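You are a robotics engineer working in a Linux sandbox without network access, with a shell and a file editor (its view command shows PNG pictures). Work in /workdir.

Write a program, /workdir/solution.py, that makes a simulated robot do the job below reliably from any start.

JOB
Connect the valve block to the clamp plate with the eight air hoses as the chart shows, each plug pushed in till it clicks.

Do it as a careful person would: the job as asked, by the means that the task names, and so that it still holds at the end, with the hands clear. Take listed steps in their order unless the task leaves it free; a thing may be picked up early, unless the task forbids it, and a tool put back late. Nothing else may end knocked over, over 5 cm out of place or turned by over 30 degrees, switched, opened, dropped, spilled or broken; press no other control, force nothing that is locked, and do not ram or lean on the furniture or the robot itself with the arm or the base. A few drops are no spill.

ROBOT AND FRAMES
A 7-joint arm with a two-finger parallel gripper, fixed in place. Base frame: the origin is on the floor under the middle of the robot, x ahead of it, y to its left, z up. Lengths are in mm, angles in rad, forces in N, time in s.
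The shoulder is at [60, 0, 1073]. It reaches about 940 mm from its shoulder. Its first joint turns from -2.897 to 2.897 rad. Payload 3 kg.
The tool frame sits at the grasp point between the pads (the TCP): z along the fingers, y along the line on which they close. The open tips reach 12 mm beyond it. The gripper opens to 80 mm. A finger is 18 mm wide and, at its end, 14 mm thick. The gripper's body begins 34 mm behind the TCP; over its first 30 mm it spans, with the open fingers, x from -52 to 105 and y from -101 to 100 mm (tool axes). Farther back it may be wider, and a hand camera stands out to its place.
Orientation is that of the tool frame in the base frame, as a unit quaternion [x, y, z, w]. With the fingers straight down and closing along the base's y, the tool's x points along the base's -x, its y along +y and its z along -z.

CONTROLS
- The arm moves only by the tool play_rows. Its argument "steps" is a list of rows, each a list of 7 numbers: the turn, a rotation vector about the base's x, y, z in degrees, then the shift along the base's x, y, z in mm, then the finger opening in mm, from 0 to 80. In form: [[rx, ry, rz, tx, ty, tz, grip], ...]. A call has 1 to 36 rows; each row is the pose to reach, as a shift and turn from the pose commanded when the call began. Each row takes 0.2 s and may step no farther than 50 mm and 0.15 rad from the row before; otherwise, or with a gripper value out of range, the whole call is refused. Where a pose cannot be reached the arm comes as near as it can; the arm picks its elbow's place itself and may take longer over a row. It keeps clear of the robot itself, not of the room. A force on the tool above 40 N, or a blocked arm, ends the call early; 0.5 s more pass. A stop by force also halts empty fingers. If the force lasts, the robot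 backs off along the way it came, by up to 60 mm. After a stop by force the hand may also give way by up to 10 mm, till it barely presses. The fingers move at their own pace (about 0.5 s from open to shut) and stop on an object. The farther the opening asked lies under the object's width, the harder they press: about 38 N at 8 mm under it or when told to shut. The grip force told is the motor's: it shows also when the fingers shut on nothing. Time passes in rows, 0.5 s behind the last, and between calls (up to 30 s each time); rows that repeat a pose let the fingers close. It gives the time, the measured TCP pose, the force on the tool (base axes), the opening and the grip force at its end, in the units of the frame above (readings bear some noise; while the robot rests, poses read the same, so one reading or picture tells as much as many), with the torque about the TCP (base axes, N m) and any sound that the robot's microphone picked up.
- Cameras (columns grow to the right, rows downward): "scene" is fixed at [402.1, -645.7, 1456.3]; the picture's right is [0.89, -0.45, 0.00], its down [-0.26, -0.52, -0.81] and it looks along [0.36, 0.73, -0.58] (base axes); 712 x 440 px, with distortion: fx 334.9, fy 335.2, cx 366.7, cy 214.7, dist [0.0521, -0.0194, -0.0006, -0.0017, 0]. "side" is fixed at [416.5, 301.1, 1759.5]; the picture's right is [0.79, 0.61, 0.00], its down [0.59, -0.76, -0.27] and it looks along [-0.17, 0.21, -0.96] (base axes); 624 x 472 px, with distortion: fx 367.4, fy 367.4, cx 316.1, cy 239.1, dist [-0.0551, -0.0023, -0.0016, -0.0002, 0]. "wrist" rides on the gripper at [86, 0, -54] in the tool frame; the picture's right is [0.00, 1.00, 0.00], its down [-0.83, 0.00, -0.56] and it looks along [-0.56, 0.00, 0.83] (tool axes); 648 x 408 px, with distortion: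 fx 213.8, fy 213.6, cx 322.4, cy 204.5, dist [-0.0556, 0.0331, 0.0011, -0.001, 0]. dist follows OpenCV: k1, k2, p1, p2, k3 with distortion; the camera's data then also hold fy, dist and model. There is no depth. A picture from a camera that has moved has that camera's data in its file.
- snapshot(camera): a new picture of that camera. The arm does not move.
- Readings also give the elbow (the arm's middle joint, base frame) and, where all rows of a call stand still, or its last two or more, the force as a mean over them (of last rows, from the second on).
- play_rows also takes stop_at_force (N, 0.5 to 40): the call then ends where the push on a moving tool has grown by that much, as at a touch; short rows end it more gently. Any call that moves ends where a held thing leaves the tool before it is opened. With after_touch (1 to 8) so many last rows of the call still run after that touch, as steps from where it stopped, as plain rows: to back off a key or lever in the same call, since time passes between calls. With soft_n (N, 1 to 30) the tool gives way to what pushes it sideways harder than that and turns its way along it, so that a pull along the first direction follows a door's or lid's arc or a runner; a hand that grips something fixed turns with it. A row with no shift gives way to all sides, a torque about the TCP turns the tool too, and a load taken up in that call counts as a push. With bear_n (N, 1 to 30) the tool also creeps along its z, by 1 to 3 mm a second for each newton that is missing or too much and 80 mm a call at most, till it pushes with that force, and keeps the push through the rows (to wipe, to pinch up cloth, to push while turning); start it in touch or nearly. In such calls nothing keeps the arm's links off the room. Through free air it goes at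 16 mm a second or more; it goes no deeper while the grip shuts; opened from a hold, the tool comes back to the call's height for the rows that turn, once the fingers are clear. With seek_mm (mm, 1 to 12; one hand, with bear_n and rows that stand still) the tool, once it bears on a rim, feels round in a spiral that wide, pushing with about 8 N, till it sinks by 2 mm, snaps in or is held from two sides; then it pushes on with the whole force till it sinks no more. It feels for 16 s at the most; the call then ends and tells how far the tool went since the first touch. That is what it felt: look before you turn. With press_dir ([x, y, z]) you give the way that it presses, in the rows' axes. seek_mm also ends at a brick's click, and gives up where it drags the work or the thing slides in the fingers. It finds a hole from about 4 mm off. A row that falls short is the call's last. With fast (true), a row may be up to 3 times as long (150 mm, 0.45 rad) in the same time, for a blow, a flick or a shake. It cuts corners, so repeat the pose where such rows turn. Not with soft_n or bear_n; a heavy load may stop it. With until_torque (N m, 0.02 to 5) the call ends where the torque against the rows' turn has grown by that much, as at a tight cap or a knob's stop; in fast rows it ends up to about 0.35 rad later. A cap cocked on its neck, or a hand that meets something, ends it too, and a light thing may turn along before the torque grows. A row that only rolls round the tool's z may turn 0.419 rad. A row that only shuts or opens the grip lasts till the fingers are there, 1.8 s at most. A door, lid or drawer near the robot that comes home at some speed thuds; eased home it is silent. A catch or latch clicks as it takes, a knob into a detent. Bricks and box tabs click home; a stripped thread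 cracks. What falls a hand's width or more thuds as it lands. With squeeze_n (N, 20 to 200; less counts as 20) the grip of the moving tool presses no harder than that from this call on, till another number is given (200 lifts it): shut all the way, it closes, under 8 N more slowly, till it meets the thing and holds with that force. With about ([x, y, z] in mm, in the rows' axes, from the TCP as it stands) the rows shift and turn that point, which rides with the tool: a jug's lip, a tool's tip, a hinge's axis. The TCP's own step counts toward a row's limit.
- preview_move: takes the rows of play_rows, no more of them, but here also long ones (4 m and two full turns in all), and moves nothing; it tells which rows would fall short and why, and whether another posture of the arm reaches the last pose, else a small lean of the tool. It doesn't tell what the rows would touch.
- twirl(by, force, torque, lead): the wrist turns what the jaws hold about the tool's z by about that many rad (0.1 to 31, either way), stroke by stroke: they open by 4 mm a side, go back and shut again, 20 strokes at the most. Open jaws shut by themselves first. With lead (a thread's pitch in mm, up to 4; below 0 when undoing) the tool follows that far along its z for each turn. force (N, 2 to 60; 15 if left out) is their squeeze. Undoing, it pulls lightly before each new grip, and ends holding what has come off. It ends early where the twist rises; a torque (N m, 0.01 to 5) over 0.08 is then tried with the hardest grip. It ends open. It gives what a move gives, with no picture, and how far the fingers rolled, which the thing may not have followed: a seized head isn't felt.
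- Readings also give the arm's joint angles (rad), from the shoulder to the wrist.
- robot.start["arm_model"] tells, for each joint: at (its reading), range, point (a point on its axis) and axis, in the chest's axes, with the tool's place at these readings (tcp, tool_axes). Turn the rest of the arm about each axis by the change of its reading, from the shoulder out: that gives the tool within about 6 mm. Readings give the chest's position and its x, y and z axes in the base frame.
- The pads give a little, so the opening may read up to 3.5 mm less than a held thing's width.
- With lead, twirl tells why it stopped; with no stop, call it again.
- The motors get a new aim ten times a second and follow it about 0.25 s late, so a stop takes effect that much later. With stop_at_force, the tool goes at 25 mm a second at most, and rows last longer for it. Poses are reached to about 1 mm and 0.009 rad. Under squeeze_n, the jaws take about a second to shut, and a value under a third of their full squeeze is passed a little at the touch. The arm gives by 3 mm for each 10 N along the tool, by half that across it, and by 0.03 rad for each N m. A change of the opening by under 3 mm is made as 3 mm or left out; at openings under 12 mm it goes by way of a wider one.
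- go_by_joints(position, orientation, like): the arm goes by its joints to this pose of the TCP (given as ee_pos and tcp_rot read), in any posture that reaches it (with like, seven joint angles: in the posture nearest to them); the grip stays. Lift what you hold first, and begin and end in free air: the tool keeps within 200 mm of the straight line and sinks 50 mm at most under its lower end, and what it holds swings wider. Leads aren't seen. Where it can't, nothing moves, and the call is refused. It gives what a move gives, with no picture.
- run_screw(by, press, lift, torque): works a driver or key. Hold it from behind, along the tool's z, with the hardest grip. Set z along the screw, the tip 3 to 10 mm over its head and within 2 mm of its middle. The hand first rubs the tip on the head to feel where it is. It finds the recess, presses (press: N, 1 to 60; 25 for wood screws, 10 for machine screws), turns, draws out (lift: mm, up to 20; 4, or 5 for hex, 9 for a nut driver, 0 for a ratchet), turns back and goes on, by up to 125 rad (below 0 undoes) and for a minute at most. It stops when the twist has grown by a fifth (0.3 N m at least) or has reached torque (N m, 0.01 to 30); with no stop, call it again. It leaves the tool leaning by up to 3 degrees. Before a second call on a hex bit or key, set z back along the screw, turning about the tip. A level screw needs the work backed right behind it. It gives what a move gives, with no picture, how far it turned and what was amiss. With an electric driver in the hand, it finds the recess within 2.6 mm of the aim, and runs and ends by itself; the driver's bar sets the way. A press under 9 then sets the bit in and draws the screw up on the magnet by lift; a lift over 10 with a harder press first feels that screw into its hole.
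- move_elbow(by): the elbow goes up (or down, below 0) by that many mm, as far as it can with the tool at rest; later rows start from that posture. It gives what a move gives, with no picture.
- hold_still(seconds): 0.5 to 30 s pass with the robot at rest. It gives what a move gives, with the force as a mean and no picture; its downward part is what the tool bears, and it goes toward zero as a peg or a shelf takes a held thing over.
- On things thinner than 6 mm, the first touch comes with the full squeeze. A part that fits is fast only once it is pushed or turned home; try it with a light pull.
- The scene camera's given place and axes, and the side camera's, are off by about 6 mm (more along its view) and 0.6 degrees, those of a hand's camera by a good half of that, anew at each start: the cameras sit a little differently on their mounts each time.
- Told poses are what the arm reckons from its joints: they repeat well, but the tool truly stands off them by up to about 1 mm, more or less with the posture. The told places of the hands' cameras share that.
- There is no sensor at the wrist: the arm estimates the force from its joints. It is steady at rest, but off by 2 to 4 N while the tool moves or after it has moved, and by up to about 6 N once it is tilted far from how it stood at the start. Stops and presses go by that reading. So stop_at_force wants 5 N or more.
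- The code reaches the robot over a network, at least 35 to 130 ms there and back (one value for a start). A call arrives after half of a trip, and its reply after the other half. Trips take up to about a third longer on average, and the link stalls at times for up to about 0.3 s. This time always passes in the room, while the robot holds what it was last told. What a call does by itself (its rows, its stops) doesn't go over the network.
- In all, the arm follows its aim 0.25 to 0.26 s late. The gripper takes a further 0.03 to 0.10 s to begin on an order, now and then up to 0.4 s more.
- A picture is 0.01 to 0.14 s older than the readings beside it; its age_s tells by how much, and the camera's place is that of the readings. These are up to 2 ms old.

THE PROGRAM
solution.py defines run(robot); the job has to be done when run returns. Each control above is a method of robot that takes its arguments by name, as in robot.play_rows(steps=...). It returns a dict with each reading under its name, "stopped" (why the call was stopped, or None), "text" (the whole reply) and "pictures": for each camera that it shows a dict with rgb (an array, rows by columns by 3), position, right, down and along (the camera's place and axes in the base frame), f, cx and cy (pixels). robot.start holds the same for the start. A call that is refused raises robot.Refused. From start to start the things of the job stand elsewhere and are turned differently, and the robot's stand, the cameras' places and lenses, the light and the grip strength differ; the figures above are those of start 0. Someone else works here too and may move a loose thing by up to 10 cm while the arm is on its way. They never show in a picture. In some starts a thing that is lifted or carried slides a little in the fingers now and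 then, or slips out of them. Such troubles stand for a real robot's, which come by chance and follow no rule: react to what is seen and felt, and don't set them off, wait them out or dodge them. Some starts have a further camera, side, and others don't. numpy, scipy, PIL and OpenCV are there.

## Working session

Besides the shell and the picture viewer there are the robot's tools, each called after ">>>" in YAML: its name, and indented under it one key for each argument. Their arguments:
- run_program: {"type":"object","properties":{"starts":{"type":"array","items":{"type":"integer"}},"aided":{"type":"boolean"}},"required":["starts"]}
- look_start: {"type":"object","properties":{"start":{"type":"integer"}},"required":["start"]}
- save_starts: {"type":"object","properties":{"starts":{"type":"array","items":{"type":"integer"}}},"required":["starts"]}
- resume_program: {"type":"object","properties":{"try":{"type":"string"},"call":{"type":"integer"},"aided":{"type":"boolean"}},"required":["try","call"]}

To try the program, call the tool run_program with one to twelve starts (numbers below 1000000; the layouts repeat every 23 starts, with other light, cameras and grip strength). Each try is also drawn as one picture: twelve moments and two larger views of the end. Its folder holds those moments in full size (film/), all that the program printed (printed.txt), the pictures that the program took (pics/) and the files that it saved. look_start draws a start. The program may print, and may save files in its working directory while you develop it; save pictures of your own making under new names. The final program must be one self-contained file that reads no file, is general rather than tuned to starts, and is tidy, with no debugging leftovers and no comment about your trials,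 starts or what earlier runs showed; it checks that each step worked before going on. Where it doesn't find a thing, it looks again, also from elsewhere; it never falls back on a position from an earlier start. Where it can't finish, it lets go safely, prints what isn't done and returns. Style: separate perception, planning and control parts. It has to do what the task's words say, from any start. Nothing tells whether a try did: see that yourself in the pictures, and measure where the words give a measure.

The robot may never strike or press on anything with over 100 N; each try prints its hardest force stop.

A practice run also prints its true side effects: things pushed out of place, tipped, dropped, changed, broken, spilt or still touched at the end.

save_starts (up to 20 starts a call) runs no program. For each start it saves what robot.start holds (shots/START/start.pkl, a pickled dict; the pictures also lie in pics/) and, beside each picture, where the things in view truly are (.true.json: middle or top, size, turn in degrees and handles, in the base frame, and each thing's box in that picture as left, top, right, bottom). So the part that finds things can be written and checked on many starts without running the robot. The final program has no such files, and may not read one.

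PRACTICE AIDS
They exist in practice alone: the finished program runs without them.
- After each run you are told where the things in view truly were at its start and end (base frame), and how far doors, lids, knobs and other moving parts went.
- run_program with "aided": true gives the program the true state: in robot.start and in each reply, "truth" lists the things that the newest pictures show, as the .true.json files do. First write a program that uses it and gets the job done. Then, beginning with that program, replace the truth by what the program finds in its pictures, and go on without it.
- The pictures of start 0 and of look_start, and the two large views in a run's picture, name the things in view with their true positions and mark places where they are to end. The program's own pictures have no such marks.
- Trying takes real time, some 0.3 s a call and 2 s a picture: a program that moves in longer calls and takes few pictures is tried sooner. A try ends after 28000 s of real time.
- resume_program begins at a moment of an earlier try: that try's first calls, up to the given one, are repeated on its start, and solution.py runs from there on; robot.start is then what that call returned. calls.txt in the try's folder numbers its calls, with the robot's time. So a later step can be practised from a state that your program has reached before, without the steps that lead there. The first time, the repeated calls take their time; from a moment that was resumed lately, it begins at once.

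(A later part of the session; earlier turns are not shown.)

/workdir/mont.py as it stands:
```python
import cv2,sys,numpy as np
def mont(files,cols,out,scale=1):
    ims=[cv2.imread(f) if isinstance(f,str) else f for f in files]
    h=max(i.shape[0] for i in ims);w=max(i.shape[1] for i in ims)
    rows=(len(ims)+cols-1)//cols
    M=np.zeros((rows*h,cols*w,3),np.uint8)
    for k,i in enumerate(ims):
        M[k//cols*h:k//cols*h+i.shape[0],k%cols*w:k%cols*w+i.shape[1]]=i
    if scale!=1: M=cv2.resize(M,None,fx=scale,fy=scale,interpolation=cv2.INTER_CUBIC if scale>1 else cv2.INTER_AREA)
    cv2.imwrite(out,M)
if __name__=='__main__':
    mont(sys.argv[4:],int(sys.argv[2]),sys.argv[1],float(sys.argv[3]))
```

View /workdir/v/end0.png

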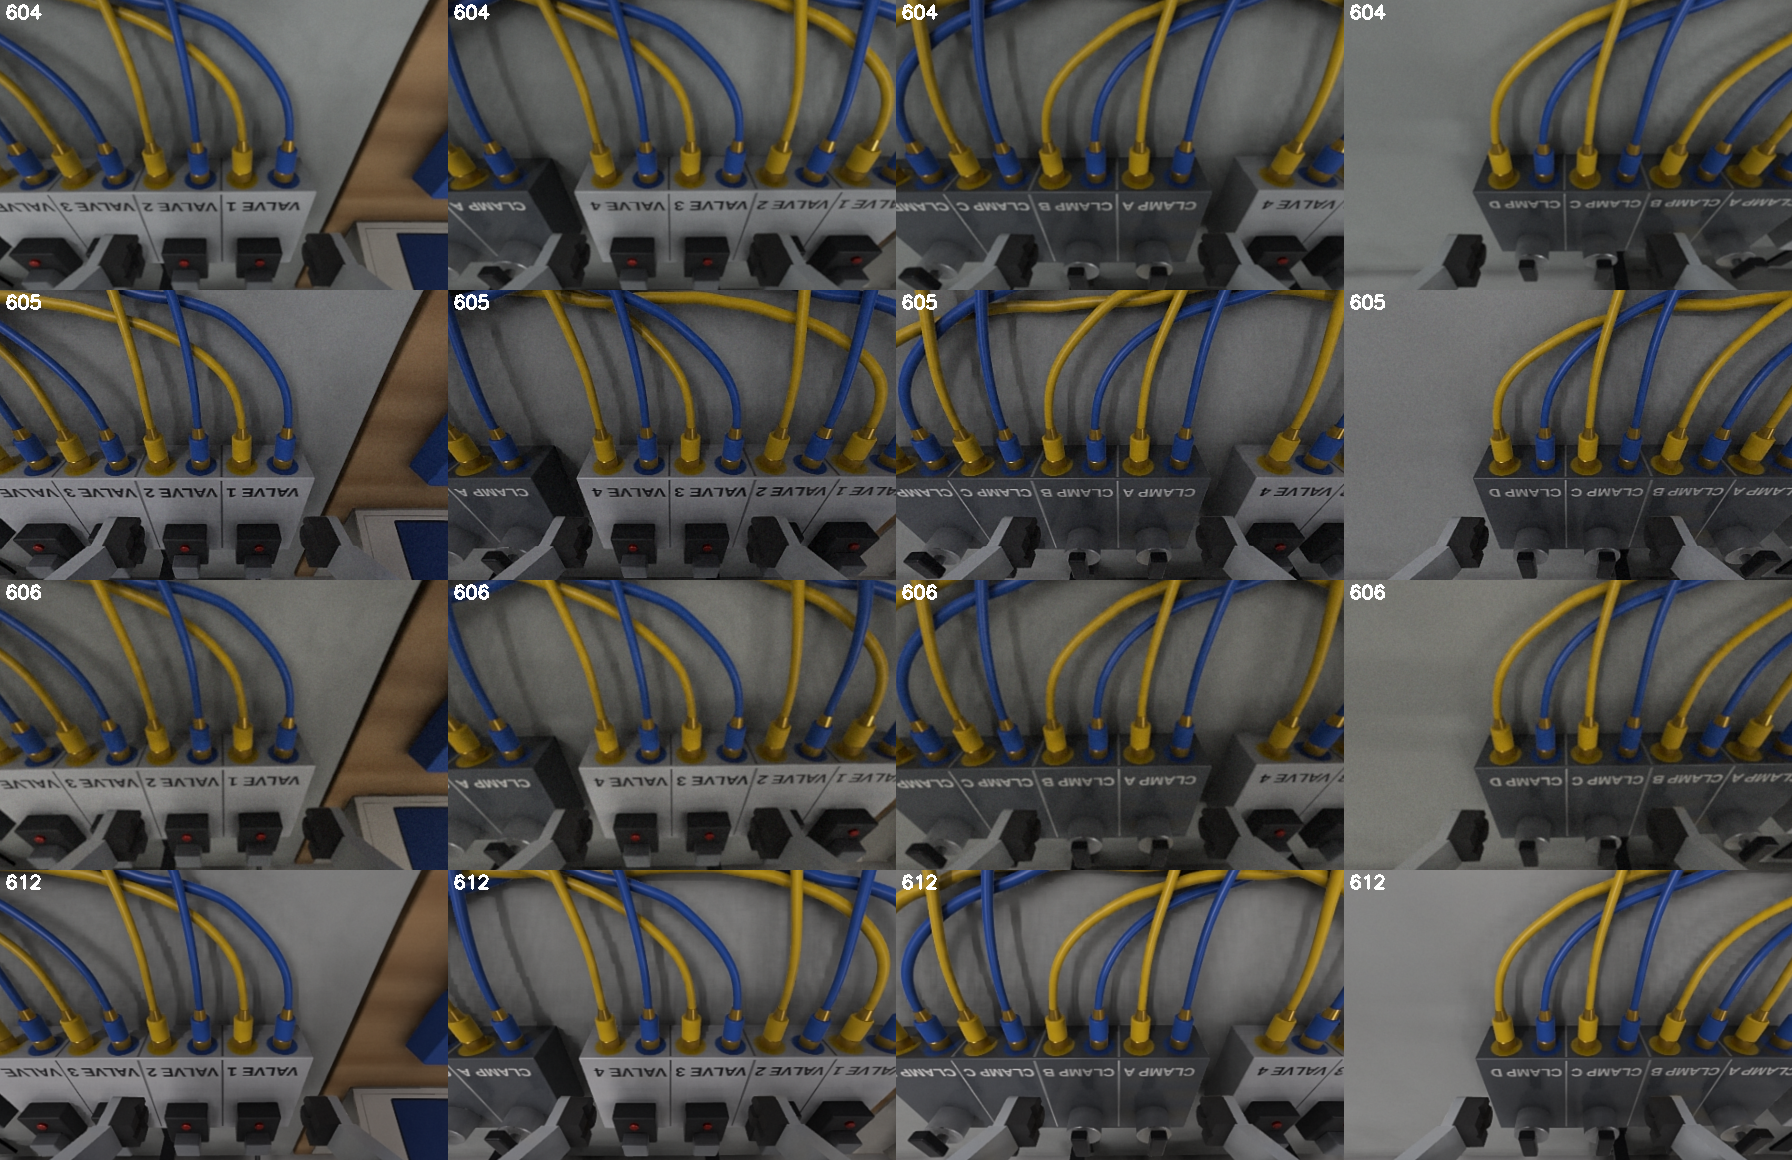

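View /workdir/v/end1.png

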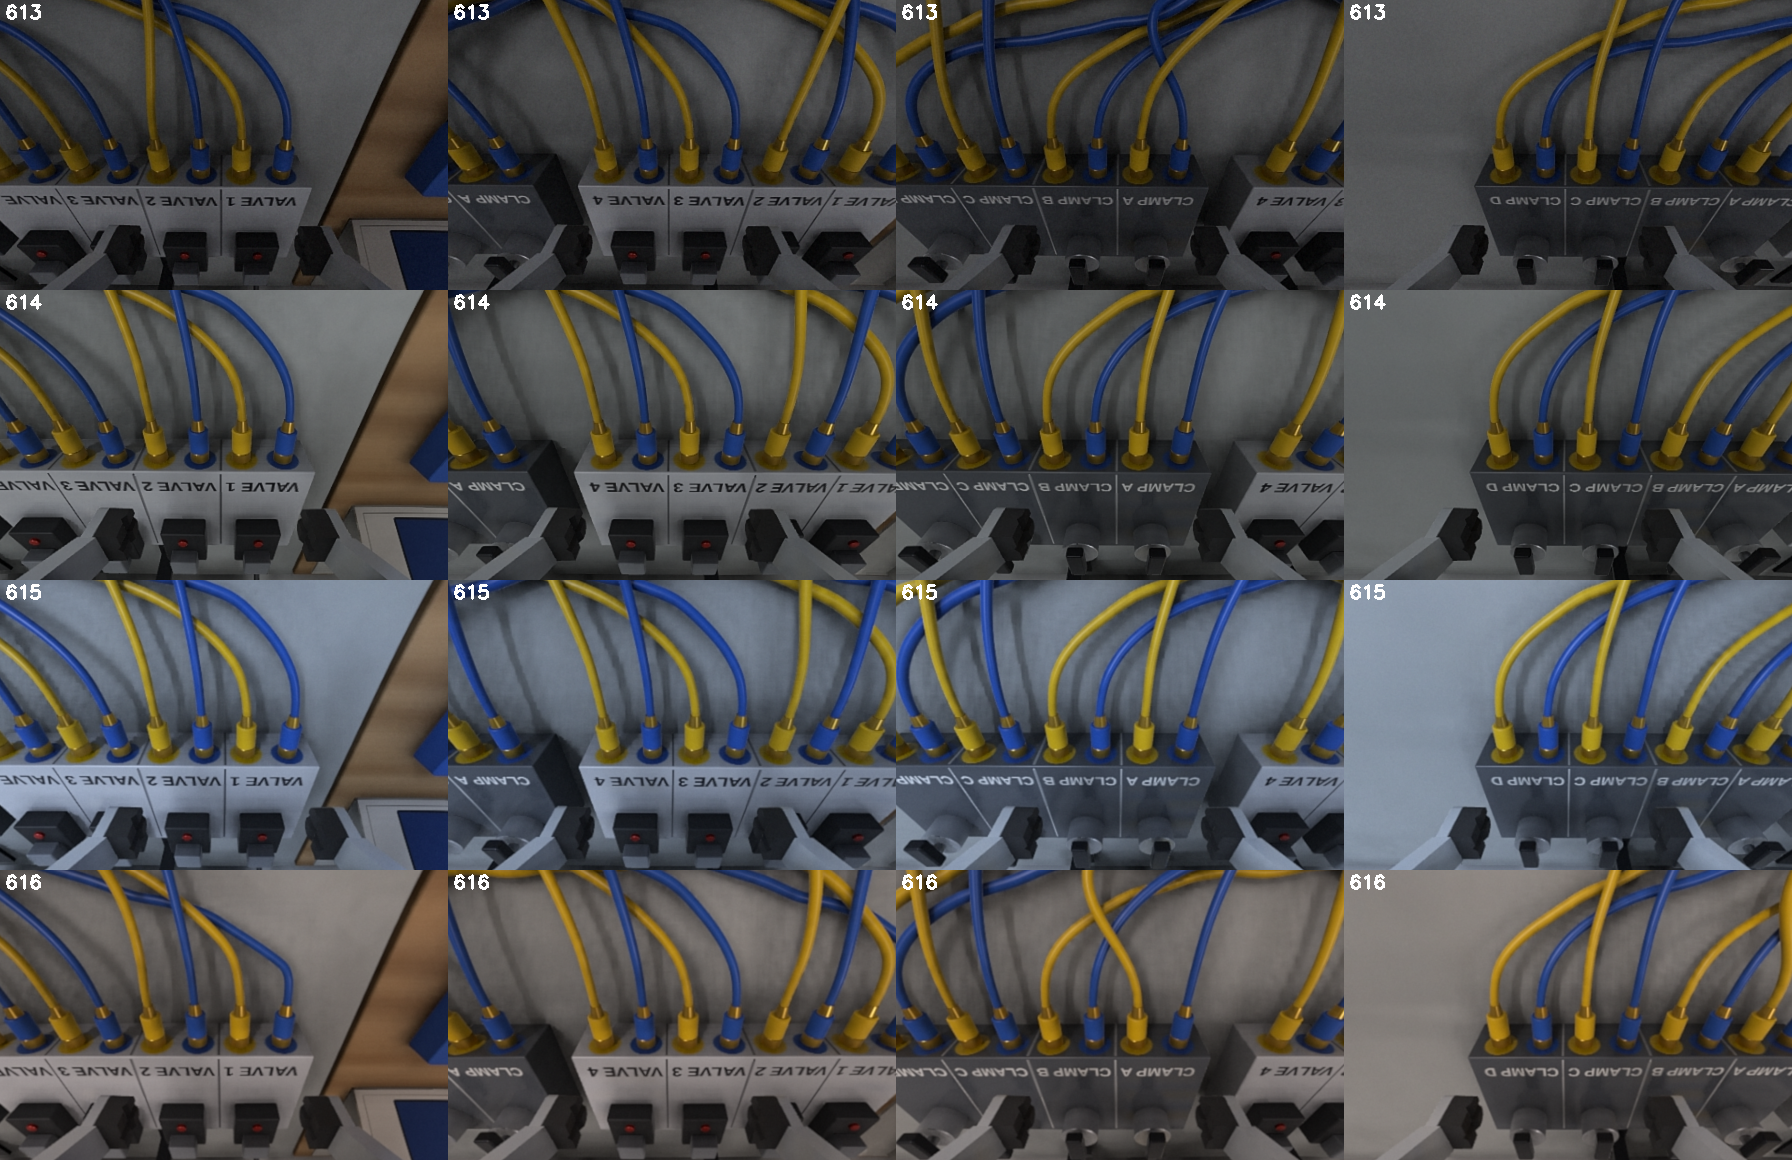

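View /workdir/v/end2.png

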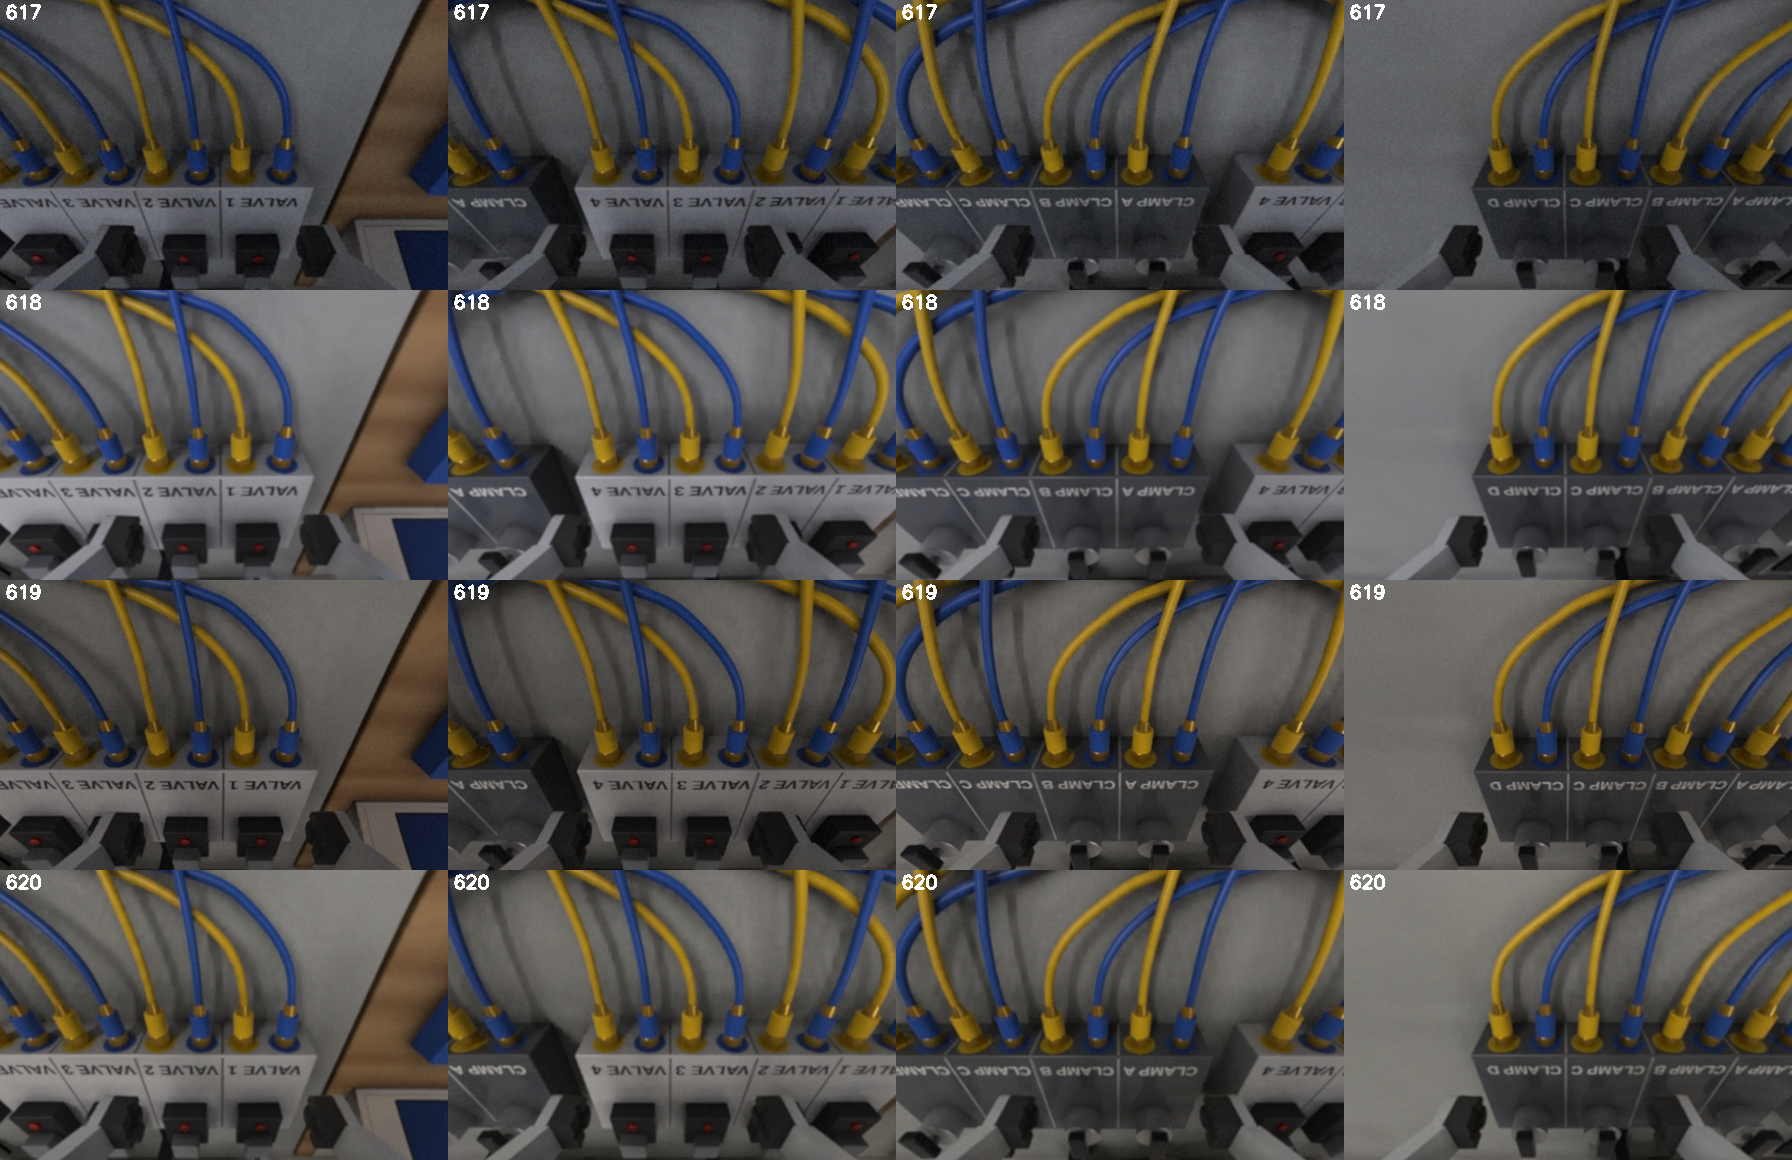

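```bash
cd /workdir && python3 - <<'E'
import glob,cv2
from mont import mont
ds=sorted(glob.glob('runs/033_start*'))
ims=[]
for d in ds:
    im=cv2.imread(d+'/film.png')[670:900,740:1180]
    im=cv2.resize(im,None,fx=1.45,fy=1.45,interpolation=cv2.INTER_CUBIC)
    cv2.putText(im,d[-3:],(5,18),0,.6,(255,255,255),2)
    ims.append(im)
mont(ims,3,'v/endo.png',1)
E
python3 -m py_compile solution.py && grep -n "open(\|imread\|imwrite\|truth\|pickle\|np.load" solution.py; cmp solution.py runs/033_start604/solution.py && echo same; cp start0/pics/000_scene.png v/s0.png
```

```text
same
```

View /workdir/v/endo.png

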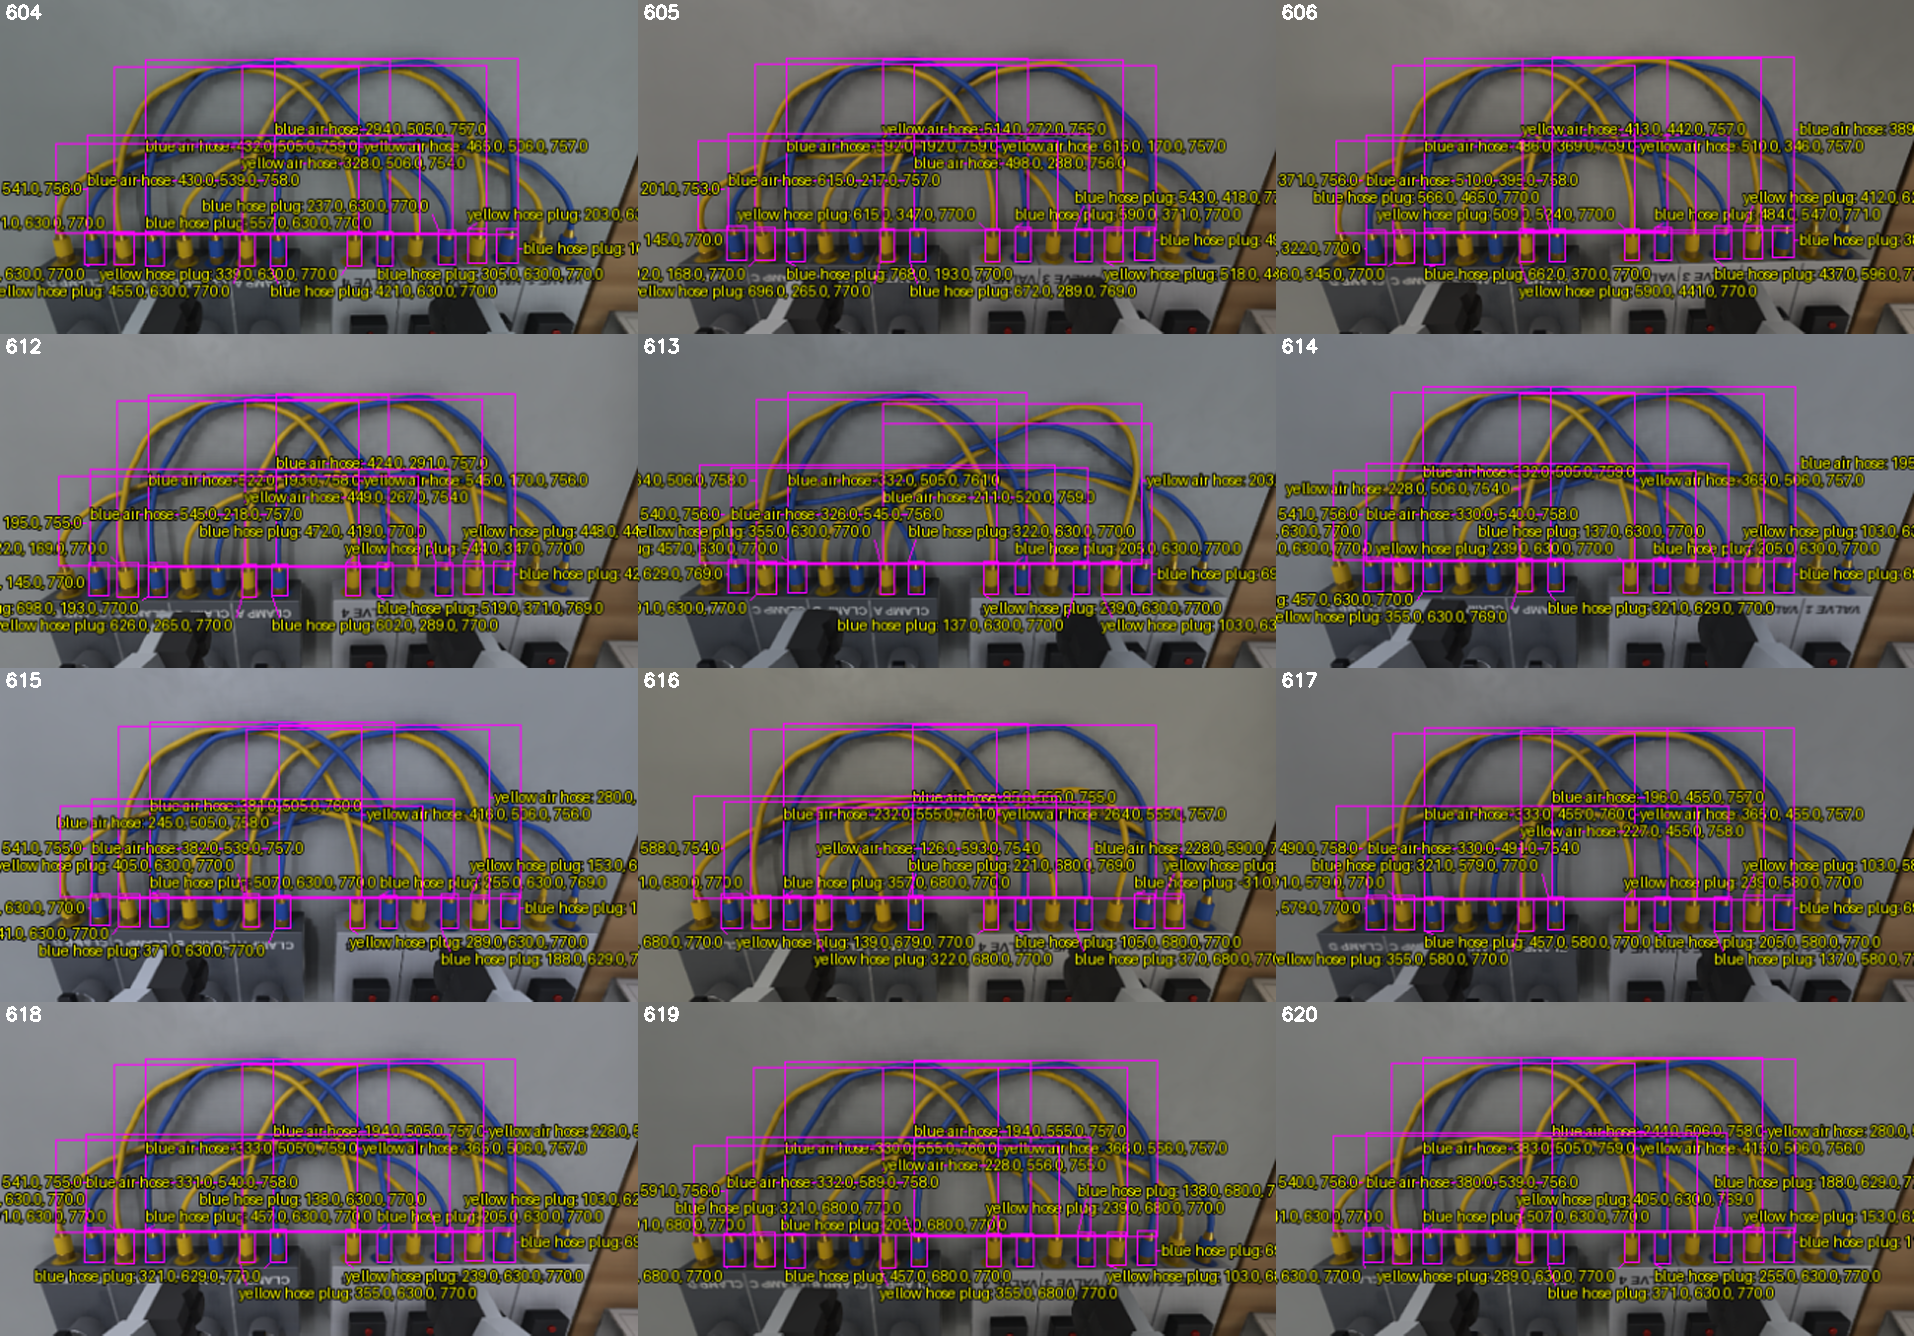

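```bash
cd /workdir && python3 - <<'E'
import glob,cv2
from mont import mont
d='runs/033_start616'
a=cv2.imread(d+'/film.png')[670:900,740:1180]
a=cv2.resize(a,None,fx=2.2,fy=2.2,interpolation=cv2.INTER_CUBIC)
b=cv2.imread(sorted(glob.glob(d+'/film/*'))[-1]); print(b.shape)
F=sorted(glob.glob(d+'/pics/*wrist.png'))[-4:]
ims=[a,cv2.resize(b,None,fx=968/b.shape[1],fy=968/b.shape[1])]+[cv2.resize(cv2.imread(f),(968,610)) for f in F[1:3]]
mont(ims,2,'v/e616.png',1)
E
```

```text
(400, 640, 3)
```

View /workdir/v/e616.png

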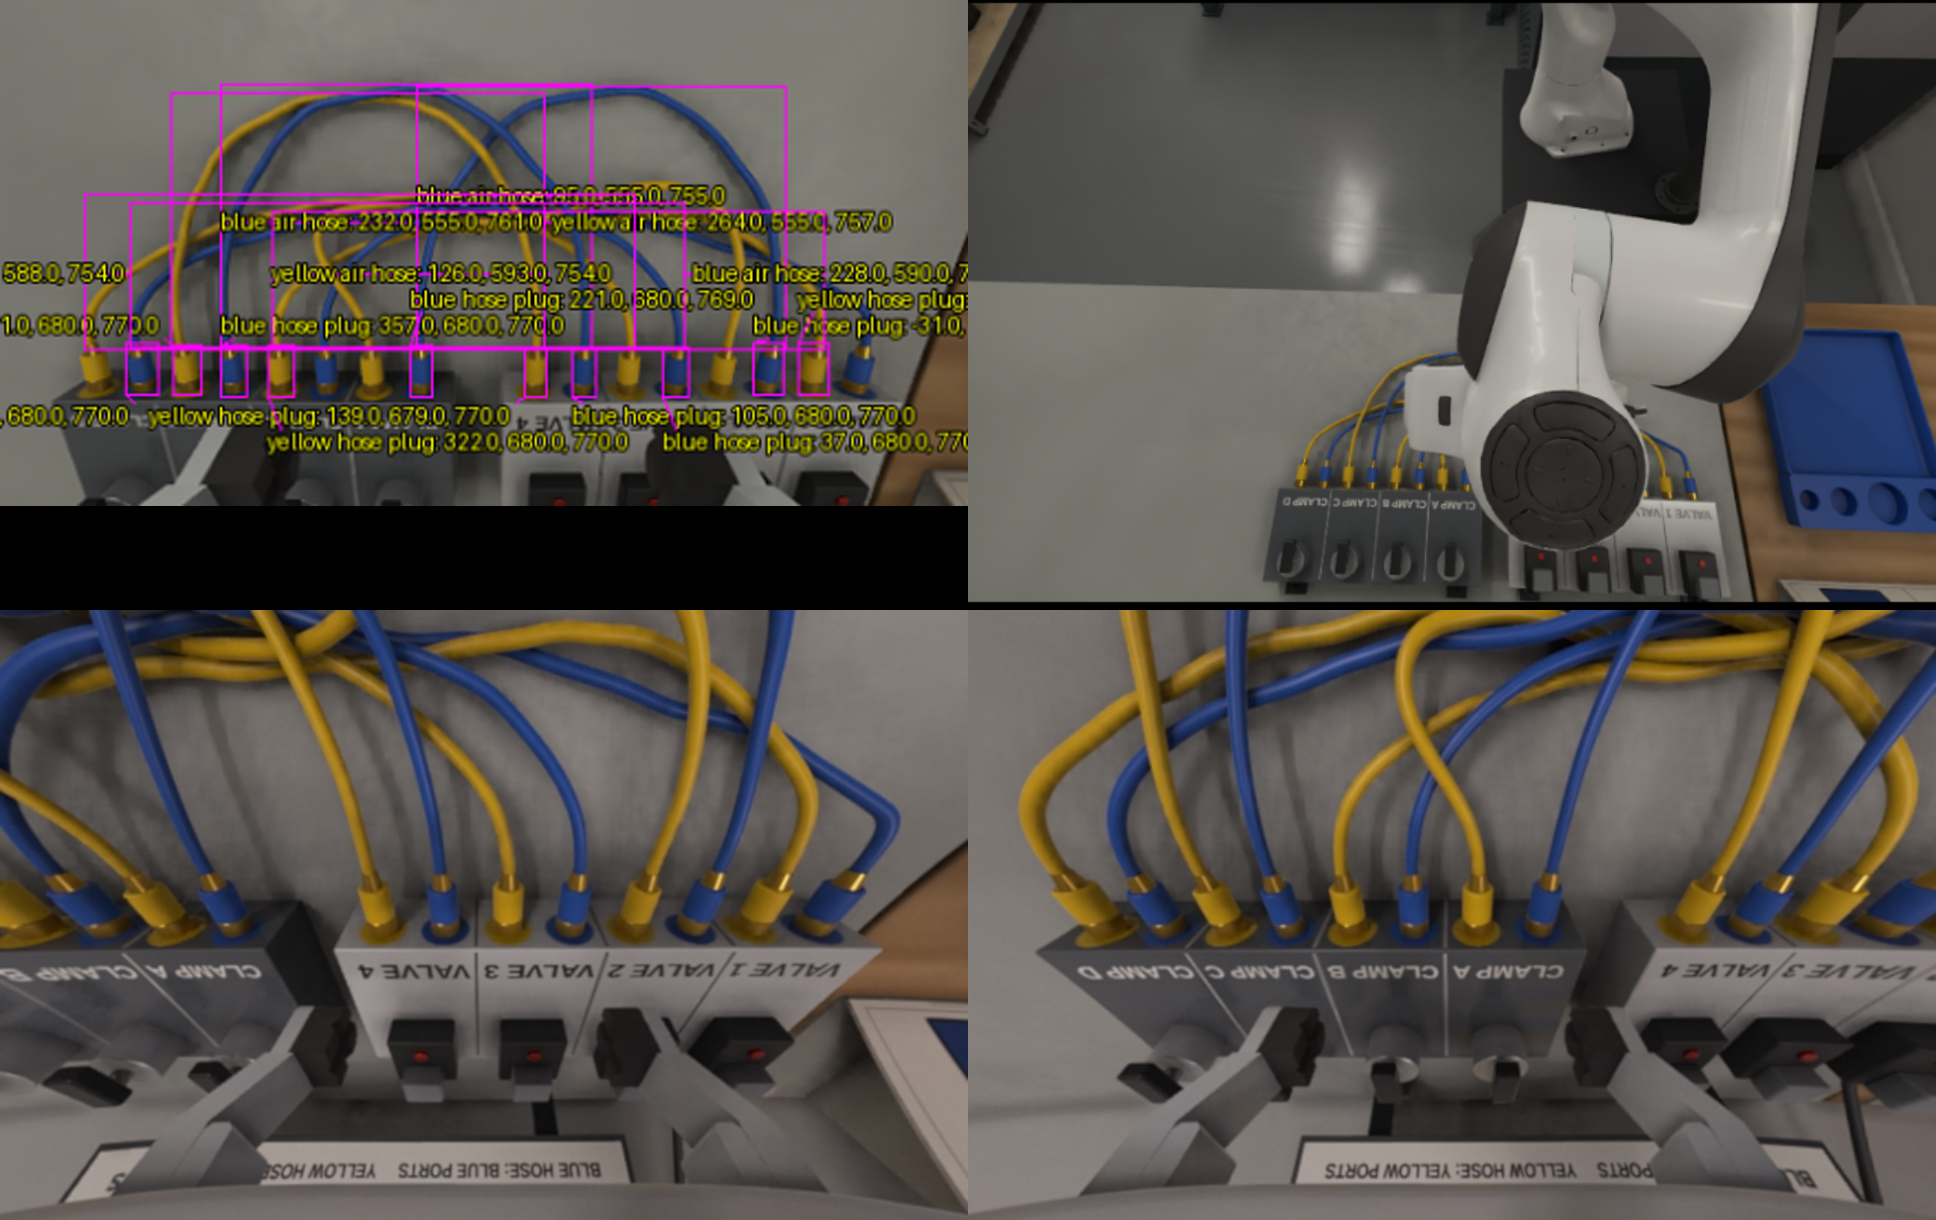

